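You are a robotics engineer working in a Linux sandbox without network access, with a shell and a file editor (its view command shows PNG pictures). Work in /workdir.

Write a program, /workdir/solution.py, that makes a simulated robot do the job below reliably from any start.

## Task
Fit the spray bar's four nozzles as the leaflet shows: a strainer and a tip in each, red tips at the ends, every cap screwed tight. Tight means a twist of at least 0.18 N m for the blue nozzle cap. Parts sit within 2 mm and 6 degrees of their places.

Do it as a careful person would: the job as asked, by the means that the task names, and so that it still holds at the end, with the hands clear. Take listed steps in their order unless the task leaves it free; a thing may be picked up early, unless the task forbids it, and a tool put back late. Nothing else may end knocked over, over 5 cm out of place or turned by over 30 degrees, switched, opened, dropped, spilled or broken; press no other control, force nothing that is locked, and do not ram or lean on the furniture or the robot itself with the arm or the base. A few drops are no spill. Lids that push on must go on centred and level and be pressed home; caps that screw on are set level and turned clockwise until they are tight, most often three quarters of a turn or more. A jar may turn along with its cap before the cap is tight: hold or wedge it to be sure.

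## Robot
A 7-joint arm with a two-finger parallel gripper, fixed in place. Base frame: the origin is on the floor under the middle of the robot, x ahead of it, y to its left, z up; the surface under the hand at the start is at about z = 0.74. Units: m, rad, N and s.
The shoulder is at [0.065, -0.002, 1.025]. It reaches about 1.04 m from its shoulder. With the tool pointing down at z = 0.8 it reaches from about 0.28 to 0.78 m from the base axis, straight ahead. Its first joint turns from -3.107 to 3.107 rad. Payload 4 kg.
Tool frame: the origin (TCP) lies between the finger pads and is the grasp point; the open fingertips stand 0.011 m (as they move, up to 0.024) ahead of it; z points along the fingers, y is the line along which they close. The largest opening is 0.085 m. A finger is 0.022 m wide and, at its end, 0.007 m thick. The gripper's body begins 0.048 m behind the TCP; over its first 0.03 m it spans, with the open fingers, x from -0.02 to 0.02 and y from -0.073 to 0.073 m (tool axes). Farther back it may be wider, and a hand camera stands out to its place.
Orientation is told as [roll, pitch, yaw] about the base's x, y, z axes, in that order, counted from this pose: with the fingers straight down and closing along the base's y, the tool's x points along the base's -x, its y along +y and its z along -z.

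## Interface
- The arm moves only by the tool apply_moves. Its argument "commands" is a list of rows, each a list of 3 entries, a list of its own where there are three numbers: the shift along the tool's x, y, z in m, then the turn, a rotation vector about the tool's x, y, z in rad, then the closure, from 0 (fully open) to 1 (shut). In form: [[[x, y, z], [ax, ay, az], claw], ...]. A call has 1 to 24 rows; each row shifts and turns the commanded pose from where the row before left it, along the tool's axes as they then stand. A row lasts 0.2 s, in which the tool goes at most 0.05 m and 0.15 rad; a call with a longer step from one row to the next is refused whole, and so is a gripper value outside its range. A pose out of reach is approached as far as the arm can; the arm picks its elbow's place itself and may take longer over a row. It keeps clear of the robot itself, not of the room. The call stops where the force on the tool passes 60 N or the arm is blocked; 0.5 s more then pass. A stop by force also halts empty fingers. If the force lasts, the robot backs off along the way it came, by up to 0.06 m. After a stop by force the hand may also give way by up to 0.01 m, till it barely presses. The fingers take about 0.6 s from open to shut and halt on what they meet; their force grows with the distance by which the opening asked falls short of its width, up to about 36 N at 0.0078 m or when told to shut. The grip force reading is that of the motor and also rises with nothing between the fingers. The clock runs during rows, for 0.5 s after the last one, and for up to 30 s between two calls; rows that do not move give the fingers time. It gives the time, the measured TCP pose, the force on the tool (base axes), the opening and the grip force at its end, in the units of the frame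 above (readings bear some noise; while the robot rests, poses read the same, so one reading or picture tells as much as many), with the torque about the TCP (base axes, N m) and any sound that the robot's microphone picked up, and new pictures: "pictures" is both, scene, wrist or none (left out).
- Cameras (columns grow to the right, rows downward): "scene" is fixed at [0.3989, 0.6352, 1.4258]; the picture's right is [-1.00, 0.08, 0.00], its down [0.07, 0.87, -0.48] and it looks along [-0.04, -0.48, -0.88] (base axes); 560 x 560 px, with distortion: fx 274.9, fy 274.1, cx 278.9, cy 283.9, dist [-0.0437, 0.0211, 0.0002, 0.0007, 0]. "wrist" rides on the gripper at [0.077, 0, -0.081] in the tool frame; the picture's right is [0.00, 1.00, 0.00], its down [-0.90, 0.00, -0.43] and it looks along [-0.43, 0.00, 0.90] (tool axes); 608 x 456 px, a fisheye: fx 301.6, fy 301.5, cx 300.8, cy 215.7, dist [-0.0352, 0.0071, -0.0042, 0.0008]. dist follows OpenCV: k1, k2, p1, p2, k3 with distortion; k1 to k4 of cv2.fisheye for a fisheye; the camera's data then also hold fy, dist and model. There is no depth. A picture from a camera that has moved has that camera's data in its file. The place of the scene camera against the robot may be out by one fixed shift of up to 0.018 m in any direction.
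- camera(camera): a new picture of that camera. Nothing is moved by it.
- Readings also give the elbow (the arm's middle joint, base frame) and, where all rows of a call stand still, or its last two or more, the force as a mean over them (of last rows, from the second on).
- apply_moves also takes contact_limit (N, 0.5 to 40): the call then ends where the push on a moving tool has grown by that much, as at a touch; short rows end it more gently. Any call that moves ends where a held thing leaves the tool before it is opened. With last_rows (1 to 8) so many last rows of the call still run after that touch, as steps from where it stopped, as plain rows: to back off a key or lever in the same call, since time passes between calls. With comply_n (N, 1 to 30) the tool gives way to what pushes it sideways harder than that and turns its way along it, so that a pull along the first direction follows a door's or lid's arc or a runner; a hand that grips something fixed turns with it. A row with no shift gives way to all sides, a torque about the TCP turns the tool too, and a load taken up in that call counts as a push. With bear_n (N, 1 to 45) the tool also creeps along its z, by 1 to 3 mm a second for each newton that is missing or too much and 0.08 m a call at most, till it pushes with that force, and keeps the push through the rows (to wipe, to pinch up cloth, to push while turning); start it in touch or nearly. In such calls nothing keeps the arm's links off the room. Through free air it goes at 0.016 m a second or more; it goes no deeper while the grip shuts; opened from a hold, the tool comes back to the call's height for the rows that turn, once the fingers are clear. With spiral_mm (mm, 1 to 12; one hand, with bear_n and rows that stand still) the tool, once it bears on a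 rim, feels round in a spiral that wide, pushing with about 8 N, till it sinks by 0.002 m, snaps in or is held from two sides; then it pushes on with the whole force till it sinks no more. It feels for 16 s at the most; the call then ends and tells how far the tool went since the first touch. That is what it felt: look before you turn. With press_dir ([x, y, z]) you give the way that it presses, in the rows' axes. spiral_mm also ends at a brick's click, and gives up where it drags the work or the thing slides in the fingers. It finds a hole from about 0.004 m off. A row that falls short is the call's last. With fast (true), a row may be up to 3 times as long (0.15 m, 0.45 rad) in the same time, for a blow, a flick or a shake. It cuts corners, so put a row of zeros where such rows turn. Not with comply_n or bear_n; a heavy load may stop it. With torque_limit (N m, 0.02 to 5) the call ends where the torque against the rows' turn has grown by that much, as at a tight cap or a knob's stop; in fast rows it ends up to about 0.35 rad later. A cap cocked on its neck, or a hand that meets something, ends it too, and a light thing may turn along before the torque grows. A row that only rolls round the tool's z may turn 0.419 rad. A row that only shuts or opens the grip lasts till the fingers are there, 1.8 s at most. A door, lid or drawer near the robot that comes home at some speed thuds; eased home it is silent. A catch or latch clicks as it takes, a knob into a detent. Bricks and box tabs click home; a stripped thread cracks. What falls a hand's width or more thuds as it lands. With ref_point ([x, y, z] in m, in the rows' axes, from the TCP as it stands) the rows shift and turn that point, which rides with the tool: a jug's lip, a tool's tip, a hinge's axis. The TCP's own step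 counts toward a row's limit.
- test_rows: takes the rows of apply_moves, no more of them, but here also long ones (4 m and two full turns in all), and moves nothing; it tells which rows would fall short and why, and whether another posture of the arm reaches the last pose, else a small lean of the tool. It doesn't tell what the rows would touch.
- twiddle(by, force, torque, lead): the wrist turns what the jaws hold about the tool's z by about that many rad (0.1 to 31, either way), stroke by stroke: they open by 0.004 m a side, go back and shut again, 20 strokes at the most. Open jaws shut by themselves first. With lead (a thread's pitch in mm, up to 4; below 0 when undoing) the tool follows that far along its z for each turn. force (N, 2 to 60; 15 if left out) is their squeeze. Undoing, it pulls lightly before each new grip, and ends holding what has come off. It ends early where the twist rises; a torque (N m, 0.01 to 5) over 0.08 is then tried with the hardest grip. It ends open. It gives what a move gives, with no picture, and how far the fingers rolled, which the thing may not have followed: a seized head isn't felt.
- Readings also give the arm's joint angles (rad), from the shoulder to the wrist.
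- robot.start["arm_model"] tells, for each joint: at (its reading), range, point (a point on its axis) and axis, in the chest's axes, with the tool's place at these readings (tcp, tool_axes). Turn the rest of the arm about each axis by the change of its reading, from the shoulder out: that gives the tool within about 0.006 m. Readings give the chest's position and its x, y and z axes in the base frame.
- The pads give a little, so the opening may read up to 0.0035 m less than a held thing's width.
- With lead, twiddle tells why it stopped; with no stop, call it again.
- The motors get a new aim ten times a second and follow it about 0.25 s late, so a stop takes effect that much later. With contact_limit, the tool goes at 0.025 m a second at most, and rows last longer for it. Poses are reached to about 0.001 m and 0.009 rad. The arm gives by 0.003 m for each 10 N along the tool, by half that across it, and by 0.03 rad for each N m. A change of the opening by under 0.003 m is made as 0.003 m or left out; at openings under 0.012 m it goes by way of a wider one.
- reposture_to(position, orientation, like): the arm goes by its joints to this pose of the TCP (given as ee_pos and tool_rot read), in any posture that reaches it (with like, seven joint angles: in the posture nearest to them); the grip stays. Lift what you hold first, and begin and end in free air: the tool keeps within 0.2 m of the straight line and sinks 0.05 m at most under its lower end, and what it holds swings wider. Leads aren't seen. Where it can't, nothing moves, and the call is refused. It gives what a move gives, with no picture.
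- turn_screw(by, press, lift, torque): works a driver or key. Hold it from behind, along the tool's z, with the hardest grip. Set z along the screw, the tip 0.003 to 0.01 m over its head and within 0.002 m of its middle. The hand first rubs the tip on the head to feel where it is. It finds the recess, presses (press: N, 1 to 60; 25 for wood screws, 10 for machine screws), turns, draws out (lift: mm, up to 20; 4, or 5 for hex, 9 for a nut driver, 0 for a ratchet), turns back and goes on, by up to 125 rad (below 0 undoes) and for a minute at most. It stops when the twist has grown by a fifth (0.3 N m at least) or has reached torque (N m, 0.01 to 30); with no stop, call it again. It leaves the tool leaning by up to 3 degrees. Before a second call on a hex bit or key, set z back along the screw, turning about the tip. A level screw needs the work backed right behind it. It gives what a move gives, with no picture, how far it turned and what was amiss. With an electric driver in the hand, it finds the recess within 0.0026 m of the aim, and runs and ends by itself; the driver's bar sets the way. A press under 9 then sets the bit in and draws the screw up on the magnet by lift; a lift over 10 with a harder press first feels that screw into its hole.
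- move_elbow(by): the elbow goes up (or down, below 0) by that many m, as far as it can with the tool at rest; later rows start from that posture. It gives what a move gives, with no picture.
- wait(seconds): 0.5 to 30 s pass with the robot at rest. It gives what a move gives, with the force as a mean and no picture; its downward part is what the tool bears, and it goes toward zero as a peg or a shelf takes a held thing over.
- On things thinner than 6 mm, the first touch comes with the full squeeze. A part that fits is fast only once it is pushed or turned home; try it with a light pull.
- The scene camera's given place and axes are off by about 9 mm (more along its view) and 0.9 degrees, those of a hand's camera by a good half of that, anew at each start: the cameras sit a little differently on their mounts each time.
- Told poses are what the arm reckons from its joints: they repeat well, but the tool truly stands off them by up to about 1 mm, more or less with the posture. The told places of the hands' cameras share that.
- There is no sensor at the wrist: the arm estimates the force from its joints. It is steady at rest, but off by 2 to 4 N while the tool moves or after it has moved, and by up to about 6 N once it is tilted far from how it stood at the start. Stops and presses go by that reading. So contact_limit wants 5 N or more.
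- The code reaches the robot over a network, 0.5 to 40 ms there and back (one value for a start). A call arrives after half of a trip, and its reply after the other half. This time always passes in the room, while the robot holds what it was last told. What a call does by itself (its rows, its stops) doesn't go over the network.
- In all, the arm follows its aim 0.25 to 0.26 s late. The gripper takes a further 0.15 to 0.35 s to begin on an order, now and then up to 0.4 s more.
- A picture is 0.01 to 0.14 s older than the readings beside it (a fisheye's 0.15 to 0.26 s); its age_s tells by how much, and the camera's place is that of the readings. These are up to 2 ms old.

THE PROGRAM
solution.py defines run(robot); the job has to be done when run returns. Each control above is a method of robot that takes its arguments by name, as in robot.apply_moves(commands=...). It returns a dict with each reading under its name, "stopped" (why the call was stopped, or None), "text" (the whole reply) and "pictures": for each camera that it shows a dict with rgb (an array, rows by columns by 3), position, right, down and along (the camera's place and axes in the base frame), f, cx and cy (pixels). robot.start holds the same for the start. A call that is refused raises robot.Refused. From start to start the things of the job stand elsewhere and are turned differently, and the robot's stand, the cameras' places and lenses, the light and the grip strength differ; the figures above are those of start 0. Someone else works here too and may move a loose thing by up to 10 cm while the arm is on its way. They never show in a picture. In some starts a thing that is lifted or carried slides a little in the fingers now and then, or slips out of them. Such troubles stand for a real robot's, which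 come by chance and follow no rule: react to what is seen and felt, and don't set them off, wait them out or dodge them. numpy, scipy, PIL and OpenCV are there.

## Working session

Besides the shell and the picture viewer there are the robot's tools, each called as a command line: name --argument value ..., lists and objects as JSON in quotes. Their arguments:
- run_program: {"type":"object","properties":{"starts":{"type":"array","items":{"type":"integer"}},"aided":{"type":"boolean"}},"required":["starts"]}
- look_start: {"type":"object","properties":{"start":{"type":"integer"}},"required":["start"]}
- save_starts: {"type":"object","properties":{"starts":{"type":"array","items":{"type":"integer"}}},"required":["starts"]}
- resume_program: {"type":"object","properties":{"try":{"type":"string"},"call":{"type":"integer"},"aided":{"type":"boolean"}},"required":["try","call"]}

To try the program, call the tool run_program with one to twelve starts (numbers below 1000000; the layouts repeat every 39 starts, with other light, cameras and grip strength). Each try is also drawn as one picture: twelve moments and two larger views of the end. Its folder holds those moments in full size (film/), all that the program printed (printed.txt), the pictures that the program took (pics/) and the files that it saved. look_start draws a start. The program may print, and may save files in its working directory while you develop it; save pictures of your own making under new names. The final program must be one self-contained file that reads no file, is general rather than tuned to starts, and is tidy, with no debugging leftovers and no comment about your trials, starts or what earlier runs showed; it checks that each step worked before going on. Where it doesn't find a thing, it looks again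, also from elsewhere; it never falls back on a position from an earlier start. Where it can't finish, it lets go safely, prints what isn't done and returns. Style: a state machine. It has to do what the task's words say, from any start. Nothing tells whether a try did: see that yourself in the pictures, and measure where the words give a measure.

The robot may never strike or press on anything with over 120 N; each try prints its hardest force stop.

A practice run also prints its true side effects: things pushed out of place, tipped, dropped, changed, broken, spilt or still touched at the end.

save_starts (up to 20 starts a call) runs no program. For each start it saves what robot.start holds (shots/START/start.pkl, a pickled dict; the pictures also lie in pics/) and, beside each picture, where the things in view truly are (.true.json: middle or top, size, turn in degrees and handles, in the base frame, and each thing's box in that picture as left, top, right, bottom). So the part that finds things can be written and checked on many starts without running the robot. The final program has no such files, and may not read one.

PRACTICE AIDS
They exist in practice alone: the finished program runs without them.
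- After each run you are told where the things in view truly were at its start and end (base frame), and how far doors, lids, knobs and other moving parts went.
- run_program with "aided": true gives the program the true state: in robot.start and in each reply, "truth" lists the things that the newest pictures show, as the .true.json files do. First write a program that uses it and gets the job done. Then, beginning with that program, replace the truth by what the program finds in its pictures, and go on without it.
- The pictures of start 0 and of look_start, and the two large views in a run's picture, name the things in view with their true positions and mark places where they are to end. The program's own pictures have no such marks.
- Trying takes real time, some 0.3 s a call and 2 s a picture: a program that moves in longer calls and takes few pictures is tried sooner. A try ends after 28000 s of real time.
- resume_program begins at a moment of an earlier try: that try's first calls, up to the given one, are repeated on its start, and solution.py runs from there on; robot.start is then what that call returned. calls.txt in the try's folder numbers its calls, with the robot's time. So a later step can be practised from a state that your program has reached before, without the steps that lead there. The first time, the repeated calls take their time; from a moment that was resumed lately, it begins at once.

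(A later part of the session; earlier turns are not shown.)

```bash
cd /workdir && cat src/60_job.py
```

```text
# ---------------------------------------------------------------- the job

STEPS = [(kind, nozzle) for kinds in ([STRAINER] * 4, [RED_TIP, YELLOW_TIP, YELLOW_TIP, RED_TIP], [CAP] * 4)
         for nozzle, kind in enumerate(kinds)]
TIGHT, FIRM = 0.25, 0.35    # N m: the twist that has to be felt, and that of the last turn
CAP_DOWN = -7 * MM          # the foot of a cap that is screwed home is lower than this over the mouth
MOST_SETBACKS = 12          # in one step

# Places to look at, in mm along and across the bar: the board first, then all round it.
BOARD_STATIONS = [(-290, -80), (0, -120), (290, -80)]
OUTER_STATIONS = [(-220, 110), (0, 120), (220, 110), (460, -60), (260, -260), (0, -280), (-260, -260), (-460, -60)]
# Poses over the bar from which its mouths are measured: mm along it, turn, lean, mm over the mouths.
BAR_POSES = [(-45, 0, 0, 95), (-45, -90, 0, 65), (45, -90, 25, 80), (45, -130, 0, 65),
             (45, 0, 25, 85), (45, 90, 0, 65), (-45, 90, 25, 80), (-45, 130, 0, 65)]


class Setback(Exception):
    """A step did not go as meant and has to be begun again."""


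class Job:
    """A state machine: each state is a method that returns the next state."""

    def __init__(self, robot):
        self.robot, self.arm, self.reach = robot, Arm(robot), Reach(robot.start)
        self.steps = list(STEPS)
        self.bar = None
        self.overview = None
        self.fixed = np.empty((0, 3))   # points on the bar and on tall things
        self.loose = []                 # parts seen on the bench
        self.axes = {}                  # each nozzle's mouth as seen from close by
        self.fitted = {}                # the topmost part on each nozzle
        self.part = self.grasp = self.surround = None
        self.taken_at = None            # the hand's pose when it gripped the part
        self.held = None                # the part in the fingers, in the tool frame
        self.mark = None                # the same as the camera first saw it
        self.passed = []                # places at which no part could be taken in this step
        self.failed = []                # grasps that went wrong in this step
        self.setbacks = 0

    def run(self):
        state = self.find_bar
        while state and self.setbacks < MOST_SETBACKS:
            log(self, state.__name__)  #DEV
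            try:
                state = state()
            except (Setback, self.robot.Refused) as setback:
                print(f"Setback: {setback}")
                self.setbacks += 1
                state = self.recover
        self.wind_up()

    @property
    def kind(self):
        return self.steps[0][0]

    @property
    def nozzle(self):
        return self.steps[0][1]

    # ------------------------------------------------------------ ways of moving and looking

    def move(self, *goals, **options):
        if not self.arm.move(*goals, **options):
            raise Setback(f"the arm was stopped: {self.arm.reading['stopped']}")

    def rise(self):
        self.move(Pose(at_height(self.arm.aim.pos, max(self.arm.aim.pos[2], TRAVEL_Z)), self.arm.aim.rot))

    def travel(self, goal):
        """Goes to a pose by way of the travelling height; the hand turns only in front of the bar."""
        def in_front(pose):
            return pose.shifted(-max(self.bar.frame.into(pose.pos)[1] + 20 * MM, 0) * self.bar.frame.rot[:, 1])

        self.rise()
        start, over = self.arm.aim, Pose(at_height(goal.pos, max(goal.pos[2], TRAVEL_Z)), goal.rot)
        if norm(rotvec(start.rot.T @ goal.rot)) > 0.2:
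            self.move(in_front(start), *self.arm.arc(in_front(start), in_front(over)), over)
        else:
            self.move(over)
        self.arm.lift_elbow()
        if goal.pos[2] < over.pos[2]:
            self.move(goal, contact_limit=12)
        if not self.arm.settle(goal, 2 * MM):
            raise Setback("the arm does not reach where it was sent")

    def look_at(self, target, distance):
        """A picture of a place from nearly straight above, or None if the hand cannot get there."""
        for further, lean, twist in product((0, 0.06), (15, 30, 0, 45), (0, 45, -45, 90, -90)):
            pose = viewpoint(target, distance + further, bearing(target) + twist * DEG, lean * DEG)
            if self.is_free(pose):
                self.travel(pose)
                return self.arm.look()
        return None

    def is_free(self, pose):
        return self.reach.allows_from_above(pose) and all(
            clearance(self.fixed, pose, opening) > 12 * MM for opening in (self.arm.opening, FULL_OPENING))

    def note_parts(self, view):
        """Brings the list of loose parts up to date with a picture."""
        kinds = [kind for kind in LOOSE_KINDS if any(kind is step[0] for step in self.steps)]
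        found = spot_parts(view, self.bar, kinds)

        def superseded(part):
            return (any(new.kind is part.kind and norm(flat(new.middle - part.middle)) < 25 * MM for new in found)
                    or angle_between(view.eye - part.middle, Z) < 35 * DEG and view.shows(part.rims).all())

        self.loose = [part for part in self.loose if not superseded(part)] + found

    def candidates(self):
        return [part for part in self.loose if part.kind is self.kind
                and all(norm(flat(part.middle - spot)) > 15 * MM for spot in self.passed)]

    def station(self, along, across):
        return at_height(self.bar.frame.out(np.array([along, across, 0]) * MM), BOARD_Z)

    def holds_part(self):
        return self.held is not None and abs(self.arm.opening - self.grasp.width) < 2.5 * MM

    def sight_held(self, view, spread=(3, 1, 3), sway=10 * DEG):
        """The held part as a picture shows it, in the tool frame."""
        return fit(self.held.out_of(view.tool), [view], (5, 3, 2, 1.2, 1.2), spread, sway, view.tool.rot).into(view.tool)

    def let_go(self):
        self.arm.grip(self.grasp.opening)
        self.held = None

    def underneath(self):
        """What the part of the present step is to sit on."""
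        return self.fitted.get(self.nozzle, Part(NECK, self.bar.mouths[self.nozzle] - NECK.shape.length * Z, Z))

    # ------------------------------------------------------------ states: getting to know the bench

    def find_bar(self):
        """Looks for four bores in a row, over the green board or else all round."""
        board = board_middle(self.arm.view())
        self.move(Pose(at_height(self.arm.aim.pos, BENCH_Z + 0.36), self.arm.aim.rot))
        sweep = [at_height(0.55 * heading(azimuth * DEG), BOARD_Z) for azimuth in (40, 0, -40, 80, -80)]
        tried = []
        while board is not None or sweep:
            place = sweep.pop(0) if board is None else board
            tried.append(place)
            self.arm.unwind(viewpoint(place, 0.44, bearing(place)))
            self.overview = self.arm.look()
            self.bar = bar_through(find_bores(self.overview, place, 0.42)[:30])
            if self.bar:
                return self.measure_bar
            board = board_middle(self.overview)
            if board is not None and min(norm(board - place) for place in tried) < 50 * MM:
                board = None
        raise Setback("the spray bar is not to be seen")

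    def measure_bar(self):
        """Measures the nozzles, and with them how the camera sits on the hand."""
        views = [self.overview]
        sights = [sight_mouths(self.overview, self.bar, 30 * MM)]
        miss = np.inf
        for along, twist, lean, height in BAR_POSES:
            rot = tool_rot(self.bar.outward + twist * DEG, lean * DEG)
            pose = Pose(self.bar.frame.out(along * MM * X) - height * MM * rot[:, 2], rot)
            if self.reach.allows_from_above(pose):
                self.travel(pose)
                views.append(self.arm.look())
                sights.append(sight_mouths(views[-1], self.bar, 30 * MM))
                if sum(map(len, sights)) > 3:
                    self.arm.mount, self.bar, miss = calibrate(views, sights, self.bar)
        log(self, 'bar', self.bar.frame.pos * 1000, self.bar.azimuth / DEG, miss, list(map(len, sights)), (self.arm.mount.pos - NOMINAL_MOUNT.pos) * 1000)  #DEV
        if miss > 0.6 or sum(map(len, sights)) < 10:
            self.bar = None
            raise Setback("the pictures of the bar do not agree")
        self.fixed = np.vstack([bar_points(self.bar), tall_things(self.overview, self.bar)])
        return self.survey

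    def survey(self):
        for station in BOARD_STATIONS[::-1]:
            view = self.look_at(self.station(*station), 0.33)
            if view:
                self.note_parts(view)
        log(self, 'loose', [(p.kind.name, (p.middle[:2] * 1000).round().tolist(), round(p.score, 2)) for p in self.loose])  #DEV
        return self.search

    # ------------------------------------------------------------ states: taking a part

    def search(self):
        """Chooses a part for the present step, and looks round for one if none is known."""
        last = self.part.middle if self.part else self.arm.pose.pos
        stations = sorted((self.station(*station) for station in BOARD_STATIONS + OUTER_STATIONS),
                          key=lambda station: norm(flat(station - last)))
        while not self.candidates():
            if not stations:
                self.passed = []
                self.setbacks += 3
                raise Setback(f"no {self.kind.name} is to be seen that the hand can take")
            view = self.look_at(stations.pop(0), 0.33)
            if view:
                self.note_parts(view)
        self.part = max(self.candidates(), key=lambda part: part.score - 0.1 * norm(flat(part.middle)))
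        return self.inspect

    def inspect(self):
        """Measures the part in two close pictures and plans how to take it."""
        spot = self.part.middle
        first = self.look_at(spot, 0.225)
        if first is None:
            self.passed.append(spot)
            return self.search
        self.loose = [part for part in self.loose if part is not self.part]
        self.note_parts(first)
        near = [part for part in self.candidates() if norm(flat(part.middle - spot)) < 40 * MM]
        if not near:
            self.passed.append(spot)
            return self.search
        spot = min(near, key=lambda part: norm(flat(part.middle - spot))).middle
        views = [first]
        for step in (90, -90, 50, -50):
            aside = first.tool.shifted(step * MM * first.tool.rot[:, 1])
            if self.is_free(aside) and not self.bar.hides(spot, first.eye + aside.pos - first.tool.pos):
                self.move(aside)
                views.append(self.arm.look())
                break
        part = measure(self.kind, spot, views, self.bar)
        log(self, 'measured', part)  #DEV
        self.grasp = None
        if part.score > 0.5 and has_its_colour(part, first):
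            self.part, self.surround = part, Surround(part, views, self.loose, self.bar, self.fixed)
            if part.tilt < part.kind.ready:
                self.grasp = plan_grasp(part, self.surround, self.reach, self.shunned)
            self.grasp = self.grasp or plan_righting(part, self.surround, self.reach, self.shunned)
        log(self, 'grasp', self.grasp)  #DEV
        if self.grasp is None:
            self.passed.append(spot)
            return self.search
        return self.pick

    def shunned(self, grasp):
        """A cost, as lost room, for grasps like those that have failed in this step."""
        return 4 * MM * sum(abs(np.sin(grasp.side - old.side)) < 0.4 and abs(grasp.lean - old.lean) < 0.2
                            for old in self.failed)

    def pick(self):
        """Makes sure from close by that the part is still there, then grips it."""
        grasp = self.grasp
        self.rise()
        self.arm.grip(grasp.opening)
        self.travel(grasp.pose(self.part).shifted(35 * MM * Z))
        part = fit(self.part, [self.arm.look()], (4, 3, 2, 1.2, 1.2), (5, 5, 0.05), 1e-4 if self.part.stands else 2 * DEG)
        log(self, 'hover', part, (part.middle - self.part.middle) * 1000)  #DEV
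        if part.score < 0.4 or norm(part.middle - self.part.middle) > 3.5 * MM:
            raise Setback(f"the {part.kind.name} is not where it was")
        self.failed.append(grasp)
        goal = grasp.pose(part)
        self.move(goal.shifted(12 * MM * Z), contact_limit=8)
        self.arm.settle(goal.shifted(12 * MM * Z), 0.8 * MM)
        self.move(goal, contact_limit=8)
        self.arm.grip(0)
        self.taken_at = self.arm.pose
        held = part.into(self.taken_at)
        axis = unit(held.axis * [1, 0, 1])
        self.held = Part(part.kind, held.at(grasp.height) * [1, 0, 1] - grasp.height * axis, axis)
        log(self, 'gripped', held, self.arm.opening, self.arm.reading['grasp_force'])  #DEV
        if not self.holds_part():
            self.held = None
            raise Setback(f"the fingers did not close on the {part.kind.name} as meant")
        view = self.arm.look()
        log_held(self, view)  #DEV
        seen = self.sight_held(view, (3, 0.5, 0.05), 1e-4)
        if seen.score > 0.4:
            self.held = self.held.shifted((seen.foot - self.held.foot) * X)
        self.mark = self.sight_held(view)
        self.failed.pop()
        self.loose = [other for other in self.loose if norm(flat(other.middle - part.middle)) > 15 * MM]
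        return self.set_down if grasp.landing else self.insert

    def set_down(self):
        """Puts the part on the board in a better pose, or else back where it was, to be taken anew."""
        landing = self.grasp.landing or self.taken_at
        self.travel(landing.shifted(15 * MM * Z))
        self.arm.move(landing.shifted(-1.5 * MM * Z), pace=2 * MM, contact_limit=5)
        log(self, 'landed', (self.arm.pose.pos - landing.pos) * 1000)  #DEV
        if not self.holds_part():
            raise Setback(f"the {self.kind.name} has left the fingers")
        self.part = self.held.out_of(self.arm.pose)
        self.let_go()
        self.setbacks += 1
        return self.inspect

    # ------------------------------------------------------------ states: fitting a part

    def insert(self):
        """Aims the held part at the nozzle by sight and lowers it by feel."""
        kind, mouth = self.kind, self.bar.mouths[self.nozzle]
        lean = np.arctan2(self.held.axis[0], -self.held.axis[2])

        def over(place, height):
            return Pose(at_height(place, mouth[2] + height) - rot @ self.held.foot, rot)

        def is_in():
            return self.held.out_of(self.arm.pose).foot[2] - mouth[2] < kind.inside

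        for twist in np.array([0, 30, -30, 60, -60, 90, -90, 120, -120]) * DEG:
            rot = tool_rot(bearing(mouth) + twist, lean)
            if self.reach.allows_from_above(over(mouth, kind.seat)):
                break
        self.travel(over(mouth, 0).shifted(-kind.hover * rot[:, 2]))
        view = self.arm.look()
        if not self.holds_part():
            raise Setback(f"the {kind.name} has left the fingers")
        log_held(self, view)  #DEV
        if not self.follow_slide(view):
            print(f"The {kind.name} has slid in the fingers and is taken anew.")
            return self.set_down
        below = self.underneath()
        target = fit(below, [view], (4, 3, 2, 1.2, 1.2), (3, 3, 0.05), 1e-4)
        log(self, 'target', target, (target.top - mouth) * 1000)  #DEV
        if target.score < 0.3:
            raise Setback("the nozzle is not to be seen where it was")
        if below.kind is NECK:
            self.axes[self.nozzle] = aim = target.top
        else:
            aim = target.top - (1 - kind.follow) * (below.top - self.axes[self.nozzle])
        self.move(over(aim, kind.hover * np.cos(lean)), over(aim, kind.entry + 3 * MM), contact_limit=8)
        self.arm.settle(over(aim, kind.entry + 3 * MM), 0.45 * MM)
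        log(self, 'aimed', (self.held.out_of(self.arm.pose).foot - at_height(aim, mouth[2])) * 1000)  #DEV
        self.arm.move(self.arm.aim.shifted((kind.seat - kind.entry - 5 * MM) * Z), pace=2 * MM, contact_limit=5)
        log(self, 'lowered', (self.held.out_of(self.arm.pose).foot - at_height(aim, mouth[2])) * 1000, self.arm.reading['stopped'], self.arm.reading['wrist_force'])  #DEV
        if self.holds_part() and not is_in():
            self.arm.feel_down(3)
            log(self, 'spiralled', (self.held.out_of(self.arm.pose).foot - at_height(aim, mouth[2])) * 1000, self.arm.reading['stopped'], self.arm.reading['wrist_force'])  #DEV
        if self.holds_part() and not is_in():
            print(f"The {kind.name} does not go in and is taken anew.")
            return self.set_down
        self.let_go()
        return self.check

    def follow_slide(self, view):
        """Allows for a small slide of the part in the fingers; False after a large one."""
        now = self.sight_held(view)
        slide = (now.at(self.grasp.height) - self.mark.at(self.grasp.height)) * [1, 0, 1]
        log(self, 'slide', slide * 1000, angle_between(now.axis, self.mark.axis) / DEG, now.score, self.mark.score)  #DEV
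        if now.score < 0.4 * self.mark.score or norm(slide) > 4 * MM or angle_between(now.axis, self.mark.axis) > self.kind.plumb:
            return False
        if norm(np.cross(slide, unit(now.middle - self.arm.mount.pos))) > 0.6 * MM:
            self.held, self.mark = self.held.shifted(slide), now
        return True

    def check(self):
        """Looks whether the part sits in its place, if need be a second time from straight above."""
        kind, below = self.kind, self.underneath()
        axis = self.axes.get(self.nozzle, self.bar.mouths[self.nozzle])
        for from_above in (False, True):
            if from_above:
                view = self.look_at(axis, 0.19)
            else:
                self.move(self.arm.aim.shifted(35 * MM * Z))
                view = self.arm.look()
            part, bare = (fit(guess, [view], (3, 2, 1.5, 1.2), (1.5, 1.5, 0.05), 1e-4)
                          for guess in (Part(kind, axis + kind.seat * Z, Z), below))
            log(self, 'seated', part, (part.foot - axis) * 1000, 'bare', bare.score)  #DEV
            if part.score > max(0.4, 0.9 * bare.score) and norm(flat(part.foot - axis)) < 2.2 * MM:
                self.fitted[self.nozzle] = part
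                return self.tighten if kind is CAP else self.next_step
        self.setbacks += 1
        return self.search

    def tighten(self):
        """Screws the cap down until the twist has risen, and looks whether it is home."""
        axis = self.axes[self.nozzle]
        cap = self.fitted[self.nozzle]
        goal = Grasp(bearing(axis), 0.0, CAP.pinch, CAP.width).pose(Part(CAP, at_height(axis, cap.foot[2]), Z))
        self.arm.grip(CAP.width + SPARES[0])
        if norm(rotvec(self.arm.aim.rot.T @ goal.rot)) < 0.1 and norm(flat(self.arm.aim.pos - goal.pos)) < 4 * MM:
            self.move(goal, contact_limit=12)
        else:
            self.travel(goal)
        self.arm.settle(goal, 0.6 * MM)
        tight = self.arm.screw(24, TIGHT)
        log(self, 'twiddle', brief(self.arm.reading))  #DEV
        if tight:
            self.arm.screw(1, FIRM)
            log(self, 'twiddle', brief(self.arm.reading))  #DEV
        self.arm.grip(CAP.width + SPARES[0])
        self.move(self.arm.aim.shifted(35 * MM * Z))
        view = self.arm.look()
        self.fitted[self.nozzle] = cap = max(
            (fit(Part(CAP, axis + (CAP.seat - depth) * Z, Z), [view], (3, 2, 1.5, 1.2), (0.1, 0.1, 3), 1e-4)
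             for depth in (0, 3 * MM, 6 * MM)), key=lambda part: part.score)
        log(self, 'tight', cap, (cap.foot - axis) * 1000)  #DEV
        if tight and cap.foot[2] - axis[2] < CAP_DOWN:
            return self.next_step
        raise Setback("the cap is not yet tight")

    def next_step(self):
        self.steps.pop(0)
        self.passed, self.failed, self.setbacks = [], [], 0
        return self.search if self.steps else None

    # ------------------------------------------------------------ states: setbacks and the end

    def recover(self):
        """Gets the hand clear, then takes the step up again where it stands."""
        if self.bar is None:
            return self.find_bar
        if self.holds_part():
            self.rise()
            return self.set_down if self.grasp.landing or self.setbacks % 3 == 0 else self.insert
        lost_over_bar = self.held is not None and self.bar.height(self.arm.pose.pos) > 0
        self.held = None
        self.arm.grip(max(self.arm.opening, self.grasp.opening) if self.grasp else FULL_OPENING)
        self.rise()
        if self.underneath().kind is CAP:
            return self.tighten
        return self.check if lost_over_bar else self.search

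    def wind_up(self):
        """Leaves the hand empty and clear, and says how far the job has come."""
        try:
            if self.holds_part():
                self.set_down()
            self.move(self.arm.aim.shifted(max(TRAVEL_Z + 60 * MM - self.arm.aim.pos[2], 0) * Z))
        except (Setback, self.robot.Refused) as setback:
            print(f"Setback: {setback}")
        if self.steps:
            print("Not done: " + ", ".join(f"{kind.name} on nozzle {nozzle + 1}" for kind, nozzle in self.steps))
        else:
            print("All four nozzles are fitted and their caps are tight.")


def run(robot):
    Job(robot).run()
```

```bash
cd /workdir && cat src/45_plan.py
```

```text
# ---------------------------------------------------------------- planning

class Reach:
    """Which tool poses the arm takes with its elbow up and some play left in each joint."""

    def __init__(self, start):
        model = start["arm_model"]
        chest = Pose(np.array(start["chest position"]), np.array(start["chest axes"]).T)
        self.shoulder, elbow, wrist = chest.out(np.array(model["point"]))[1:6:2]
        self.upper, self.fore = norm(elbow - self.shoulder), norm(wrist - elbow)
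        self.hand = norm(chest.out(np.array(model["tcp"])) - wrist)
        self.elbow_limit, self.wrist_limit = model["range"][3][1], model["range"][5][1]

    def allows(self, pose):
        span = pose.pos - self.hand * pose.rot[:, 2] - self.shoulder
        bend = np.arccos(np.clip((span @ span - self.upper ** 2 - self.fore ** 2) / (2 * self.upper * self.fore), -1, 1))
        dip = np.arctan2(self.upper * np.sin(bend), self.fore + self.upper * np.cos(bend))
        forearm = heading(bearing(span), angle_between(span, Z) + dip)
        return (0.5 < bend < self.elbow_limit - 0.06 and abs(pose.twist) < 2.3 and norm(flat(span)) > 0.12
                and 0.3 < angle_between(forearm, pose.rot[:, 2]) < self.wrist_limit - 0.12)

    def allows_from_above(self, pose):
        return self.allows(pose) and self.allows(Pose(at_height(pose.pos, max(pose.pos[2], TRAVEL_Z)), pose.rot))


def tall_things(view, bar):
    """Points on the large things, such as the leaflet, that stand behind the bar."""
    cell = 6 * MM
    plan = Plan(view, at_height(bar.frame.pos, BENCH_Z), 0.6, cell)
    behind = plan.valid & (bar.frame.into(plan.points)[..., 1] > 60 * MM) & ~is_green(plan.rgb)
    warmth = (plan.rgb[..., 0] - plan.rgb[..., 2]) / (plan.rgb.sum(axis=2) + 30)
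    paper = behind & (warmth > np.percentile(warmth[behind], 15) + 0.025)
    paper = cv2.morphologyEx(cv2.morphologyEx(paper.astype(np.uint8), cv2.MORPH_CLOSE, disc(3)), cv2.MORPH_OPEN, disc(4))
    height = np.minimum(3.5 * cell * cv2.distanceTransform(paper | ~plan.valid, cv2.DIST_L2, 3), 0.27)
    return (plan.points + height[..., None] * Z)[paper > 0]


def clearance(obstacles, pose, opening):
    """How far the hand stays from these points."""
    local = pose.into(obstacles)
    local = local[(np.abs(local[:, :2]) < 0.13).all(axis=1) & (local[:, 2] < 50 * MM)]
    boxes = hand_boxes(opening)
    return box_distance(local[:, None], boxes[:, 0], boxes[:, 1]).min(initial=25 * MM)


def lowest_of_hand(pose, opening):
    boxes = hand_boxes(opening)
    return pose.pos[2] + np.minimum(boxes[:, 0] * pose.rot[2], boxes[:, 1] * pose.rot[2]).sum(axis=1).min()


def bar_points(bar):
    steps = np.arange(-0.2, 0.2, 4 * MM)
    points = bar.frame.out(steps[:, None, None] * X + steps[None, :, None] * Y).reshape(-1, 3)
    points[:, 2] = bar.height(points)
    return points[points[:, 2] > 0]


class Surround:
    """What stands around a loose part, and where the board near it is bare."""
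    CELL = 2 * MM

    def __init__(self, part, views, others, bar, fixed):
        plans = [Plan(view, at_height(part.middle, BOARD_Z), 0.4, self.CELL) for view in views]
        points = plans[0].points
        green = np.any([is_green(plan.rgb) & plan.valid for plan in plans], axis=0).astype(np.uint8)
        board = np.zeros_like(green)
        wide = cv2.findNonZero(cv2.morphologyEx(green, cv2.MORPH_OPEN, disc(8)))
        if wide is not None:
            cv2.fillConvexPoly(board, cv2.convexHull(wide), 1)
        fittings = cv2.erode(board, disc(3)) > cv2.dilate(green, disc(1))
        points[..., 2] = bar.board_z + np.select([fittings, board > 0], [8 * MM, 0], BENCH_Z - BOARD_Z)
        along = np.clip((points - part.foot) @ part.axis, 0, part.kind.shape.length)
        own = norm(flat(points - part.foot - along[..., None] * part.axis)) < part.kind.shape.radius + 3 * MM
        points[own, 2] = np.minimum(points[own, 2], bar.board_z)
        for other in others:
            shape = other.kind.shape
            if norm(flat(other.middle - part.middle)) > 12 * MM:
                near = norm(flat(points - other.middle)) < max(shape.radius, 0.42 * shape.length) + 2 * MM
                points[near, 2] = bar.board_z + shape.length + 2 * MM
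        self.points, self.fixed, self.board_z = points, fixed, bar.board_z
        self.bare = self.CELL * cv2.distanceTransform((green | own) & board, cv2.DIST_L2, 3)

    def obstacles(self, centre, floor):
        """The points over a floor that matter near a place: all close by, fewer farther off."""
        fine, coarse = self.points.reshape(-1, 3), self.points[::3, ::3].reshape(-1, 3)
        points = np.vstack([fine[norm(flat(fine - centre)) < 35 * MM], coarse, self.fixed])
        return points[(points[:, 2] > floor + 2.5 * MM) & (norm(flat(points - centre)) < 0.3)]

    @cached_property
    def bare_spots(self):
        """Places on the board with room all round, the roomiest first."""
        spots = []
        points, bare = self.points[::5, ::5].reshape(-1, 3), self.bare[::5, ::5].ravel()
        for index in np.argsort(-bare)[:np.sum(bare > 24 * MM)]:
            if all(norm(points[index] - spot) > 45 * MM for spot in spots):
                spots.append(points[index])
        return spots[:16]


@dataclass
class Grasp:
    """A way to hold a part; with a landing, the pose in which it is to be set down again."""
    side: float
    lean: float
    height: float           # of the pinched place on the part
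    width: float
    shift: float = 0.0      # of the pads along their width
    spare: float = 14 * MM  # by which the fingers are opened wider than the part
    landing: Pose = None

    DEPTH = 4.5 * MM        # by which the fingertips pass the pinched place

    @property
    def opening(self):
        return self.width + self.spare

    def pose(self, part):
        rot = tool_rot(self.side, self.lean)
        return Pose(part.at(self.height) + rot @ [self.shift, 0, self.DEPTH - fingertip_reach(self.width)], rot)

    def room(self, part, obstacles):
        """The hand's clearance; below zero if it would touch the floor or a wider section of the part."""
        pose, rims = self.pose(part), part.rims
        wider = rims[np.abs(pose.into(rims)[:, 1]) > self.width / 2 + 0.8 * MM]
        if lowest_of_hand(pose, self.width) < part.lowest + 0.8 * MM or clearance(wider, pose, self.width) < 1.2 * MM:
            return -1.0
        return min(clearance(obstacles, pose, self.opening),
                   clearance(obstacles, pose, self.width + self.spare / 3) + 2 * MM)


SIDES = np.arange(0, 360, 15) * DEG
SPARES = (14 * MM, 8 * MM)


def plan_grasp(part, surround, reach, shunned):
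    """The roomiest grasp from which a part can be fitted, with the hand as nearly along it as may be."""
    kind, obstacles = part.kind, surround.obstacles(part.middle, part.lowest)
    if part.stands:
        ways, leans = [(side, 0.0) for side in SIDES], (0, 12, -12, 22, -22, 32, 42)
    else:
        ways, leans = [(bearing(part.axis), -part.tilt), (bearing(-part.axis), part.tilt)], (0, 10, -10, 18, -18)
    best, merit = None, -np.inf
    for lean, spare, (side, along) in product(np.array(leans) * DEG, SPARES, ways):
        grasp = Grasp(side, along + lean, kind.pinch, kind.width, 5 * MM * np.sin(lean), spare)
        pose = grasp.pose(part)
        cost = 0.2 * MM * abs(lean) / DEG + 0.4 * MM * abs(pose.twist) + 4 * MM * (spare < 10 * MM) + shunned(grasp)
        if 9 * MM - cost > merit and reach.allows_from_above(pose):
            room = grasp.room(part, obstacles)
            if room > 0 and min(room, 9 * MM) - cost > merit:
                best, merit = grasp, min(room, 9 * MM) - cost
    return best


def plan_landing(part, grasp, lean, surround, reach):
    """A pose with this lean in which the hand can set a part down on the bare board,
    within easy reach and leaning across the arm."""
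    held = part.into(grasp.pose(part))
    for spot in surround.bare_spots:
        if not all(reach.allows_from_above(Pose(spot + step * unit(flat(spot)), tool_rot(bearing(spot))))
                   for step in (-40 * MM, 40 * MM)):
            continue
        for twist in np.array([90, -90, 70, -70, 110, -110, 45, -45, 0]) * DEG:
            rot = tool_rot(bearing(spot) + twist, lean)
            carried = held.out_of(Pose(np.zeros(3), rot))
            pose = Pose(at_height(spot - carried.middle, surround.board_z - carried.lowest), rot)
            if lowest_of_hand(pose, grasp.width) < surround.board_z + 0.3 * MM:
                return None
            if reach.allows_from_above(pose):
                if clearance(surround.obstacles(spot, surround.board_z), pose, grasp.opening) > 7 * MM:
                    return pose
    return None


def plan_righting(part, surround, reach, shunned):
    """A grasp and a landing that leave a part nearer to standing,
    or else merely move it to where there is room."""
    kind, obstacles = part.kind, surround.obstacles(part.middle, part.lowest)
    aims = [tilt for tilt in kind.releases if tilt < part.tilt - kind.plumb] + [part.tilt]
    azimuths = [bearing(part.axis)] if np.sin(part.tilt) > np.sin(kind.plumb) else SIDES[:12:3]
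    options = []
    for azimuth, way, (height, width), lean, shift, spare in product(
            azimuths, (1, -1), kind.holds, np.arange(-35, 51, 5) * DEG, np.array([-6.5, -3.5, 0, 3.5, 6.5]) * MM, SPARES):
        grasp = Grasp(azimuth + (way < 0) * np.pi, lean, height, width, shift, spare)
        cost = abs(lean) + 20 * abs(shift) + 0.5 * (spare < 10 * MM) + 200 * shunned(grasp)
        for aim in aims:
            new_lean = lean + way * (part.tilt - aim)
            if -42 * DEG < new_lean < 68 * DEG:
                options.append((cost + new_lean ** 2 + 4 * aim + 3 * (aim == part.tilt), grasp, new_lean))
    fallback = None
    for _, grasp, new_lean in sorted(options, key=lambda option: option[0]):
        room = grasp.room(part, obstacles) if reach.allows_from_above(grasp.pose(part)) else -1.0
        if room > (3 * MM if fallback else 0.3 * MM):
            landing = plan_landing(part, grasp, new_lean, surround, reach)
            if landing and room > 3 * MM:
                return replace(grasp, landing=landing)
            fallback = fallback or landing and replace(grasp, landing=landing)
    return fallback
```

```bash
cd /workdir && cat src/30_view.py src/40_bar.py src/42_parts.py
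```

```text
# ---------------------------------------------------------------- seeing

NOMINAL_MOUNT = Pose(np.array([0.077, 0.0, -0.081]), turn(-25.5 * DEG * Y) @ turn(90 * DEG * Z))
LINE_OF_SIGHT = heading(np.pi, 15 * DEG)


def viewpoint(target, distance, side, lean=15 * DEG):
    """The tool pose that puts a point into the clear part of the picture."""
    rot = tool_rot(side, lean)
    return Pose(target - rot @ (NOMINAL_MOUNT.pos + distance * LINE_OF_SIGHT), rot)


class View:
    """A picture of the hand camera, and where the hand was when it was taken."""

    def __init__(self, picture, tool, opening, mount):
        self.rgb = cv2.GaussianBlur(np.asarray(picture["rgb"], np.float32), (0, 0), 0.6)
        self.focal = np.array([picture["f"], picture["fy"]])
        self.centre = np.array([picture["cx"], picture["cy"]])
        self.bend = np.r_[np.asarray(picture["dist"])[3::-1], 1.0]
        self.tool, self.opening = tool, opening
        self.remount(mount)
        rows, columns = self.rgb.shape[:2]
        coarse = np.stack(np.meshgrid(np.arange(1.5, columns, 4), np.arange(1.5, rows, 4)), axis=-1)
        free = self.shows(self.eye + self.rays(coarse), margin=2.5 * MM)
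        self.free = np.kron(free, np.ones((4, 4))).astype(np.uint8)

    def remount(self, mount):
        self.camera = Pose(self.tool.out(mount.pos), self.tool.rot @ mount.rot)
        self.eye = self.camera.pos

    def project(self, points):
        p = self.camera.into(points)
        angle = np.arctan2(norm(p[..., :2]), p[..., 2])
        radius = angle * np.polyval(self.bend, angle ** 2)
        return self.centre + self.focal * radius[..., None] * unit(p[..., :2])

    def rays(self, pixels):
        p = (pixels - self.centre) / self.focal
        angle = radius = norm(p)
        for _ in range(6):
            angle = radius / np.polyval(self.bend, angle ** 2)
        local = np.concatenate([np.sin(angle)[..., None] * unit(p), np.cos(angle)[..., None]], -1)
        return local @ self.camera.rot.T

    def on_level(self, pixels, z):
        """Where the lines of sight through these pixels meet the height z."""
        rays = self.rays(pixels)
        return self.eye + rays * ((z - self.eye[2]) / np.minimum(rays[..., 2:], -0.02))

    def sample(self, pixels):
        grid = np.asarray(pixels, np.float32)
        return cv2.remap(self.rgb, grid[..., 0], grid[..., 1], cv2.INTER_CUBIC,
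                         borderMode=cv2.BORDER_REPLICATE)

    def sample_free(self, pixels):
        grid = np.asarray(pixels, np.float32)
        return cv2.remap(self.free, grid[..., 0], grid[..., 1], cv2.INTER_NEAREST) > 0

    def shows(self, points, margin=0.5 * MM):
        """Which points are in the picture and not behind the hand."""
        pixels = self.project(points)
        size = np.array(self.rgb.shape[1::-1])
        framed = ((pixels > 4) & (pixels < size - 5)).all(axis=-1) & (norm(pixels - self.centre) < 295)
        eye = self.tool.into(self.eye)
        sight = self.tool.into(points) - eye
        sight[np.abs(sight) < 1e-9] = 1e-9
        for low, high in hand_boxes(self.opening)[:7]:
            near, far = (low - margin - eye) / sight, (high + margin - eye) / sight
            enter, leave = np.minimum(near, far).max(axis=-1), np.maximum(near, far).min(axis=-1)
            framed &= ~((enter < leave) & (enter > 0) & (enter < 1))
        return framed


class Outline:
    """The edges that a part should show in a picture."""

    def __init__(self, part, view):
        shape = part.kind.face if part.kind.face and part.stands else part.kind.shape
        points, tangents, outward, outline, holes = shape.edges(part.foot, part.axis, view.eye)
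        use = view.shows(points) & (outline | holes)
        self.view, self.tint = view, part.kind.tint
        self.points, self.holes = points[use], holes[use]
        self.pixels = view.project(self.points)
        across = unit(view.project(self.points + 0.1 * MM * tangents[use]) - self.pixels)[:, ::-1] * [1, -1]
        away = view.project(self.points + 0.1 * MM * outward[use]) - self.pixels
        self.normals = across * np.sign((away * across).sum(axis=1))[:, None]
        self.visible = len(self.points) >= 12

    def strength(self, fall):
        """How much a fall of the colour, going outward over each edge, looks like that edge."""
        rim = fall @ np.array(self.tint) if self.tint else norm(fall) / np.sqrt(3)
        return np.where(self.holes[:, None], fall.mean(axis=2), rim)

    def response(self, shifts):
        """How well the edges are met, roughly, after each of these shifts in the picture."""
        at, step = self.pixels[:, None] + shifts, 1.8 * self.normals[:, None]
        return np.clip(self.strength(self.view.sample(at - step) - self.view.sample(at + step)) / 40, -0.3, 1).mean(axis=0)

    def match(self, reach):
        """For each edge point, the distance in pixels to the clearest edge within reach, and how clear it is."""
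        offsets = np.arange(-np.ceil(reach) - 1.5, np.ceil(reach) + 1.6, 0.5)
        colours = self.view.sample(self.pixels[:, None] + offsets[:, None] * self.normals[:, None])
        strength, offsets = self.strength(colours[:, :-2] - colours[:, 2:]), offsets[1:-1]
        peaks = (strength[:, 1:-1] >= strength[:, :-2]) & (strength[:, 1:-1] >= strength[:, 2:])
        merit = peaks * np.maximum(strength[:, 1:-1], 0) * np.exp(-0.5 * (offsets[1:-1] / reach) ** 2)
        rows, best = np.arange(len(merit)), merit.argmax(axis=1) + 1
        before, peak, after = (strength[rows, best + k] for k in (-1, 0, 1))
        miss = offsets[best] + 0.25 * np.clip((before - after) / np.minimum(before - 2 * peak + after, -1e-6), -1, 1)
        contrast = peak / (colours.mean(axis=(1, 2)) + 30)
        return miss, np.clip((contrast - 0.02) / 0.06, 0, 1) * (merit.max(axis=1) > 0)


def fit(start, views, reaches=(6, 4, 2.5, 1.5, 1.2), spread=(8, 8, 8), sway=20 * DEG, frame=np.eye(3)):
    """Moves a part until its edges lie on those in the pictures. `spread` (mm, along the
    axes of `frame`) and `sway` say how far it may be from `start`. The score tells which
    share of its edges was found."""
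    part = Part(start.kind, start.foot, start.axis)
    pivot = start.kind.waist
    stiffness = np.zeros((6, 6))
    stiffness[:3, :3] = frame / (np.array(spread) * MM) ** 2 @ frame.T
    stiffness[3:, 3:] = frame / (np.ones(3) * sway) ** 2 @ frame.T
    for reach in reaches:
        moved = np.r_[part.at(pivot) - start.at(pivot), np.cross(start.axis, part.axis)]
        normal, pull, hits = stiffness.copy(), -stiffness @ moved, []
        for view in views:
            outline = Outline(part, view)
            if not outline.visible:
                continue
            miss, clarity = outline.match(reach)
            slope = np.stack([((view.project(outline.points + 0.1 * MM * e) - outline.pixels) * outline.normals).sum(1)
                              for e in (X, Y, Z)], 1) / (0.1 * MM)
            rows = np.c_[slope, np.cross(outline.points - part.at(pivot), slope)]
            weight = clarity / (1 + (2.5 * miss / reach) ** 2) / max(reach / 2, 1) ** 2
            normal += rows.T * weight @ rows
            pull += rows.T * weight @ miss
            hits.append(clarity * np.exp(-0.5 * (miss / 0.9) ** 2))
        if not hits:
            return Part(start.kind, start.foot, start.axis)
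        step = np.linalg.solve(normal, pull)
        axis = turn(step[3:]) @ part.axis
        part = Part(part.kind, part.at(pivot) + step[:3] - pivot * axis, axis, np.concatenate(hits).mean())
    return part



# ---------------------------------------------------------------- the bar

class Bar:
    """The bar's frame: x along it, y away from the robot, the origin between the nozzles' mouths."""
    PITCH = 90 * MM
    MOUTHS = np.outer(np.arange(4) - 1.5, X) * PITCH

    def __init__(self, centre, azimuth):
        self.azimuth = azimuth
        self.frame = Pose(np.array(centre), turn(azimuth * Z))
        self.mouths = self.frame.out(self.MOUTHS)
        self.outward = azimuth + np.pi / 2
        self.board_z = centre[2] - (MOUTH_Z - BOARD_Z)

    def height(self, points):
        """The height of the bar, with whatever its nozzles hold, over these points."""
        along, across, _ = np.moveaxis(np.abs(self.frame.into(points)), -1, 0) / MM
        from_nozzle = np.hypot(np.abs(along - 90) - 45, across)
        return np.select([from_nozzle < 16, (along < 193) & (across < 22), (along < 152) & (across < 42)],
                         [MOUTH_Z + 22 * MM, MOUTH_Z - 23 * MM, BOARD_Z + 5 * MM], 0)

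    def on_bench(self, point):
        """Whether a point is over the stretch of bench that the kit is laid out on."""
        along, across, _ = self.frame.into(point)
        return abs(along) < 0.56 and -0.275 < across < 0.22

    def hides(self, point, eye):
        """Whether the line of sight to a point meets the bar."""
        heights = np.linspace(BOARD_Z + 15 * MM, MOUTH_Z + 22 * MM, 30)
        line = point + np.outer((heights - point[2]) / (eye[2] - point[2]), eye - point)
        return (self.height(line) >= heights).any()


class Plan:
    """A picture laid out flat on a level."""

    def __init__(self, view, centre, half, cell=MM):
        steps = np.arange(-half, half, cell)
        self.points = centre + steps[:, None, None] * Y + steps[None, :, None] * X
        pixels = view.project(self.points)
        self.rgb, self.valid = view.sample(pixels), view.sample_free(pixels)


def disc(radius, hole=-1.0):
    steps = np.arange(-int(radius), int(radius) + 1)
    distance = np.hypot(*np.meshgrid(steps, steps))
    return ((distance <= radius) & (distance > hole)).astype(np.uint8)


def is_green(rgb):
    r, g, b = np.moveaxis(rgb / (rgb.sum(axis=-1, keepdims=True) + 30), -1, 0)
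    return (g - (r + b) / 2 > 0.042) & (g - r > 0.035) & (g > b)


def board_middle(view):
    """The middle of the largest green patch that could lie on the bench within reach."""
    plan = Plan(view, at_height(view.eye, BOARD_Z), 0.6)
    green = is_green(plan.rgb) & plan.valid & (norm(flat(plan.points)) < 1.0)
    count, labels, stats, _ = cv2.connectedComponentsWithStats(green.astype(np.uint8))
    if count < 2 or stats[1:, cv2.CC_STAT_AREA].max() < 5000:
        return None
    return plan.points[labels == 1 + stats[1:, cv2.CC_STAT_AREA].argmax()].mean(axis=0)


def peaks_of(plan, merit, least):
    """The places where a map is highest, the best first."""
    merit = cv2.GaussianBlur(merit * plan.valid, (0, 0), 1.0)
    top = (merit >= cv2.dilate(merit, disc(8))) & (merit > least)
    return plan.points[top][np.argsort(-merit[top])]


def find_holes(view, centre, half, inner, outer):
    """Dark round holes (`inner` mm in radius or more) in a lighter ring (radius `outer`)."""
    plan = Plan(view, centre, half)
    grey = plan.rgb.mean(axis=2)
    ring, hole = cv2.erode(grey, disc(outer + 0.5, outer - 0.5)), cv2.dilate(grey, disc(inner))
    return peaks_of(plan, (ring - hole) / (np.abs(ring) + 20), 0.1)


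def find_bores(view, centre, half):
    return find_holes(view, at_height(centre, MOUTH_Z), half, 4, 8.5)


def bar_through(spots):
    """The bar whose four mouths lie on some of these spots, if there is one."""
    best, least = None, 5 * MM
    for first, last in permutations(spots, 2):
        span = last - first
        if abs(norm(span) / (3 * Bar.PITCH) - 1) < 0.1 and np.cross(span, first)[2] > 0:
            miss = max(norm(spots - first - span * k / 3).min() for k in (1, 2))
            if miss < least:
                best, least = Bar((first + last) / 2, bearing(span)), miss
    return best


def sight_mouths(view, bar, slack):
    """The pixels of the open mouths that a picture shows, by nozzle."""
    sights = {}
    for index, mouth in enumerate(bar.mouths):
        if norm(mouth - view.eye) > 1.6 * (view.eye[2] - mouth[2]):
            continue
        for spot in find_bores(view, mouth, slack)[:1]:
            neck = fit(Part(NECK, spot - NECK.shape.length * Z, Z), [view], (3, 2, 1.2, 1.2), (8, 8, 0.01), 1e-4)
            if neck.score > 0.35 and view.shows(neck.foot + NECK.shape.ring_points).all():
                sights[index] = view.project(neck.top)
    return sights


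def calibrate(views, sights, bar):
    """Finds how the camera sits on the hand, and the bar's place, from mouths seen in many pictures."""
    def unpack(x):
        return (Pose(NOMINAL_MOUNT.pos + x[:3] * MM, NOMINAL_MOUNT.rot @ turn(x[3:6] * DEG)),
                Bar(at_height(bar.frame.pos, MOUTH_Z) + x[6:9] * MM, bar.azimuth + x[9] * DEG))

    def misses(x):
        mount, moved = unpack(x)
        pixels = []
        for view, seen in zip(views, sights):
            view.remount(mount)
            pixels += [view.project(moved.mouths[index]) - pixel for index, pixel in seen.items()]
        return np.r_[np.ravel(pixels), x[:3] / 30, x[3:6] / 3, x[8] / 1.5]

    result = least_squares(misses, np.zeros(10), loss="soft_l1", f_scale=0.7)
    return *unpack(result.x), np.median(np.abs(misses(result.x)[:-7]))


# ---------------------------------------------------------------- loose parts

def shows_colour(kind, rgb):
    """Where a picture has the colour of a tip or a cap."""
    shares = rgb / (rgb.sum(axis=-1, keepdims=True) + 30)
    tints = {other: shares @ np.array(other.tint, np.float32) for other in (RED_TIP, YELLOW_TIP, CAP)}
    return (tints[kind] > 0.13) & (tints[kind] >= np.maximum.reduce(list(tints.values())))


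def has_its_colour(part, view):
    pixels = view.project((part.rims + part.at(part.kind.waist)) / 2)
    return part.kind is STRAINER or shows_colour(part.kind, view.sample(pixels[None])).mean() > 0.3


def patches(plan, mask, least, widest):
    """The middles of the patches with this area (mm²) at least and this width (mm) at most."""
    count, labels, stats, _ = cv2.connectedComponentsWithStats((mask & plan.valid).astype(np.uint8))
    return [plan.points[labels == label].mean(axis=0) for label in range(1, count)
            if stats[label, cv2.CC_STAT_AREA] >= least and stats[label, 2:4].max() <= widest]


def white_spots(plan):
    """Where strainers may stand or lie: small patches that are whiter than the board and their surround."""
    grey, green = plan.rgb.min(axis=2), is_green(plan.rgb)
    around = cv2.morphologyEx(grey, cv2.MORPH_OPEN, disc(10))
    board = np.median(plan.rgb[green, 1]) if green.any() else 0
    white = (grey > around + np.minimum(0.25 * around, 0.6 * (255 - around))) & (grey > min(1.15 * board, 235))
    return patches(plan, cv2.morphologyEx((white & ~green).astype(np.uint8), cv2.MORPH_CLOSE, disc(2)) > 0, 30, 45)


def slide_over(part, view, reach):
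    """Moves a part on its level, by up to `reach`, to where the picture shows its edges best."""
    outline = Outline(part, view)
    if not outline.visible:
        return Part(part.kind, part.foot, part.axis)
    steps = np.arange(0, reach * view.focal[0] / norm(part.middle - view.eye), 1.7)
    steps = np.r_[-steps[:0:-1], steps]
    shifts = np.stack(np.meshgrid(steps, steps), axis=-1).reshape(-1, 2)
    response = outline.response(shifts)
    middle = view.on_level(view.project(part.middle) + shifts[response.argmax()], part.middle[2])
    return Part(part.kind, part.foot + middle - part.middle, part.axis, response.max())


def slide_along(part, eye, view):
    """Moves a part along the line of sight from `eye` to where another picture shows its edges best."""
    outline = Outline(part, view)
    if not outline.visible:
        return part
    moves = np.outer(np.arange(-14, 18, 0.7) * MM, unit(eye - part.middle))
    response = outline.response(view.project(part.middle + moves) - view.project(part.middle))
    return Part(part.kind, part.foot + moves[response.argmax()], part.axis)


def identify(kind, point, views):
    """The pose of a part that best explains what these pictures show near a point of the first."""
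    eye, half = views[0].eye, kind.shape.length / 2
    guesses = []
    for tilt in kind.rests:
        for azimuth in np.arange(0, 360, 20 if np.sin(tilt) > 0.1 else 360) * DEG:
            axis = heading(azimuth, tilt)
            z = BOARD_Z - 2 * MM + kind.shape.drop(tilt) + half * axis[2]
            middle = eye + (point - eye) * (z - eye[2]) / (point[2] - eye[2])
            guesses.append(slide_over(Part(kind, middle - half * axis, axis), views[0], 1.1 * half))
    guesses = sorted(guesses, key=lambda part: -part.score)[:6]
    if len(views) > 1:
        guesses = [slide_along(part, eye, views[1]) for part in guesses]
    parts = [fit(part, views, (3, 2.5, 2, 1.5, 1.2), (4, 4, 4)) for part in guesses]
    return max(parts, key=lambda part: part.score - 0.06 * (part.tilt > 150 * DEG))


def measure(kind, point, views, bar):
    """As `identify`, refined by how such a part can rest and by the level that it rests on."""
    part = identify(kind, point, views)
    rest = min(kind.rests, key=lambda tilt: abs(tilt - part.tilt))
    if abs(rest - part.tilt) > kind.plumb:
        return part
    sway = 1e-4 if rest == 0 else 2 * DEG
    part = fit(part.tilted(rest), views, (2, 1.2, 1.2), (4, 4, 4), sway).tilted(rest)
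    level = min((bar.board_z, bar.board_z - (BOARD_Z - BENCH_Z)), key=lambda z: abs(z - part.lowest))
    if abs(level - part.lowest) < 2 * MM:
        part = fit(part.shifted(0.6 * (level - part.lowest) * Z), views, (2, 1.2), (4, 4, 0.05), sway).tilted(rest)
    return part


def spot_parts(view, bar, kinds):
    """The loose parts of these kinds that a picture shows, roughly placed."""
    plan = Plan(view, at_height(view.eye, BOARD_Z + 12 * MM), 1.2 * (view.eye[2] - BOARD_Z))
    parts = []
    for kind in kinds:
        points = white_spots(plan) if kind is STRAINER else patches(plan, shows_colour(kind, plan.rgb), 100, 90)
        for point in points:
            if bar.on_bench(point) and not bar.hides(point, view.eye):
                part = identify(kind, point, [view])
                if part.score > 0.5:
                    parts.append(part)
                elif kind is not STRAINER:
                    parts.append(Part(kind, point - 12 * MM * Z, Z, part.score))
    return parts
```

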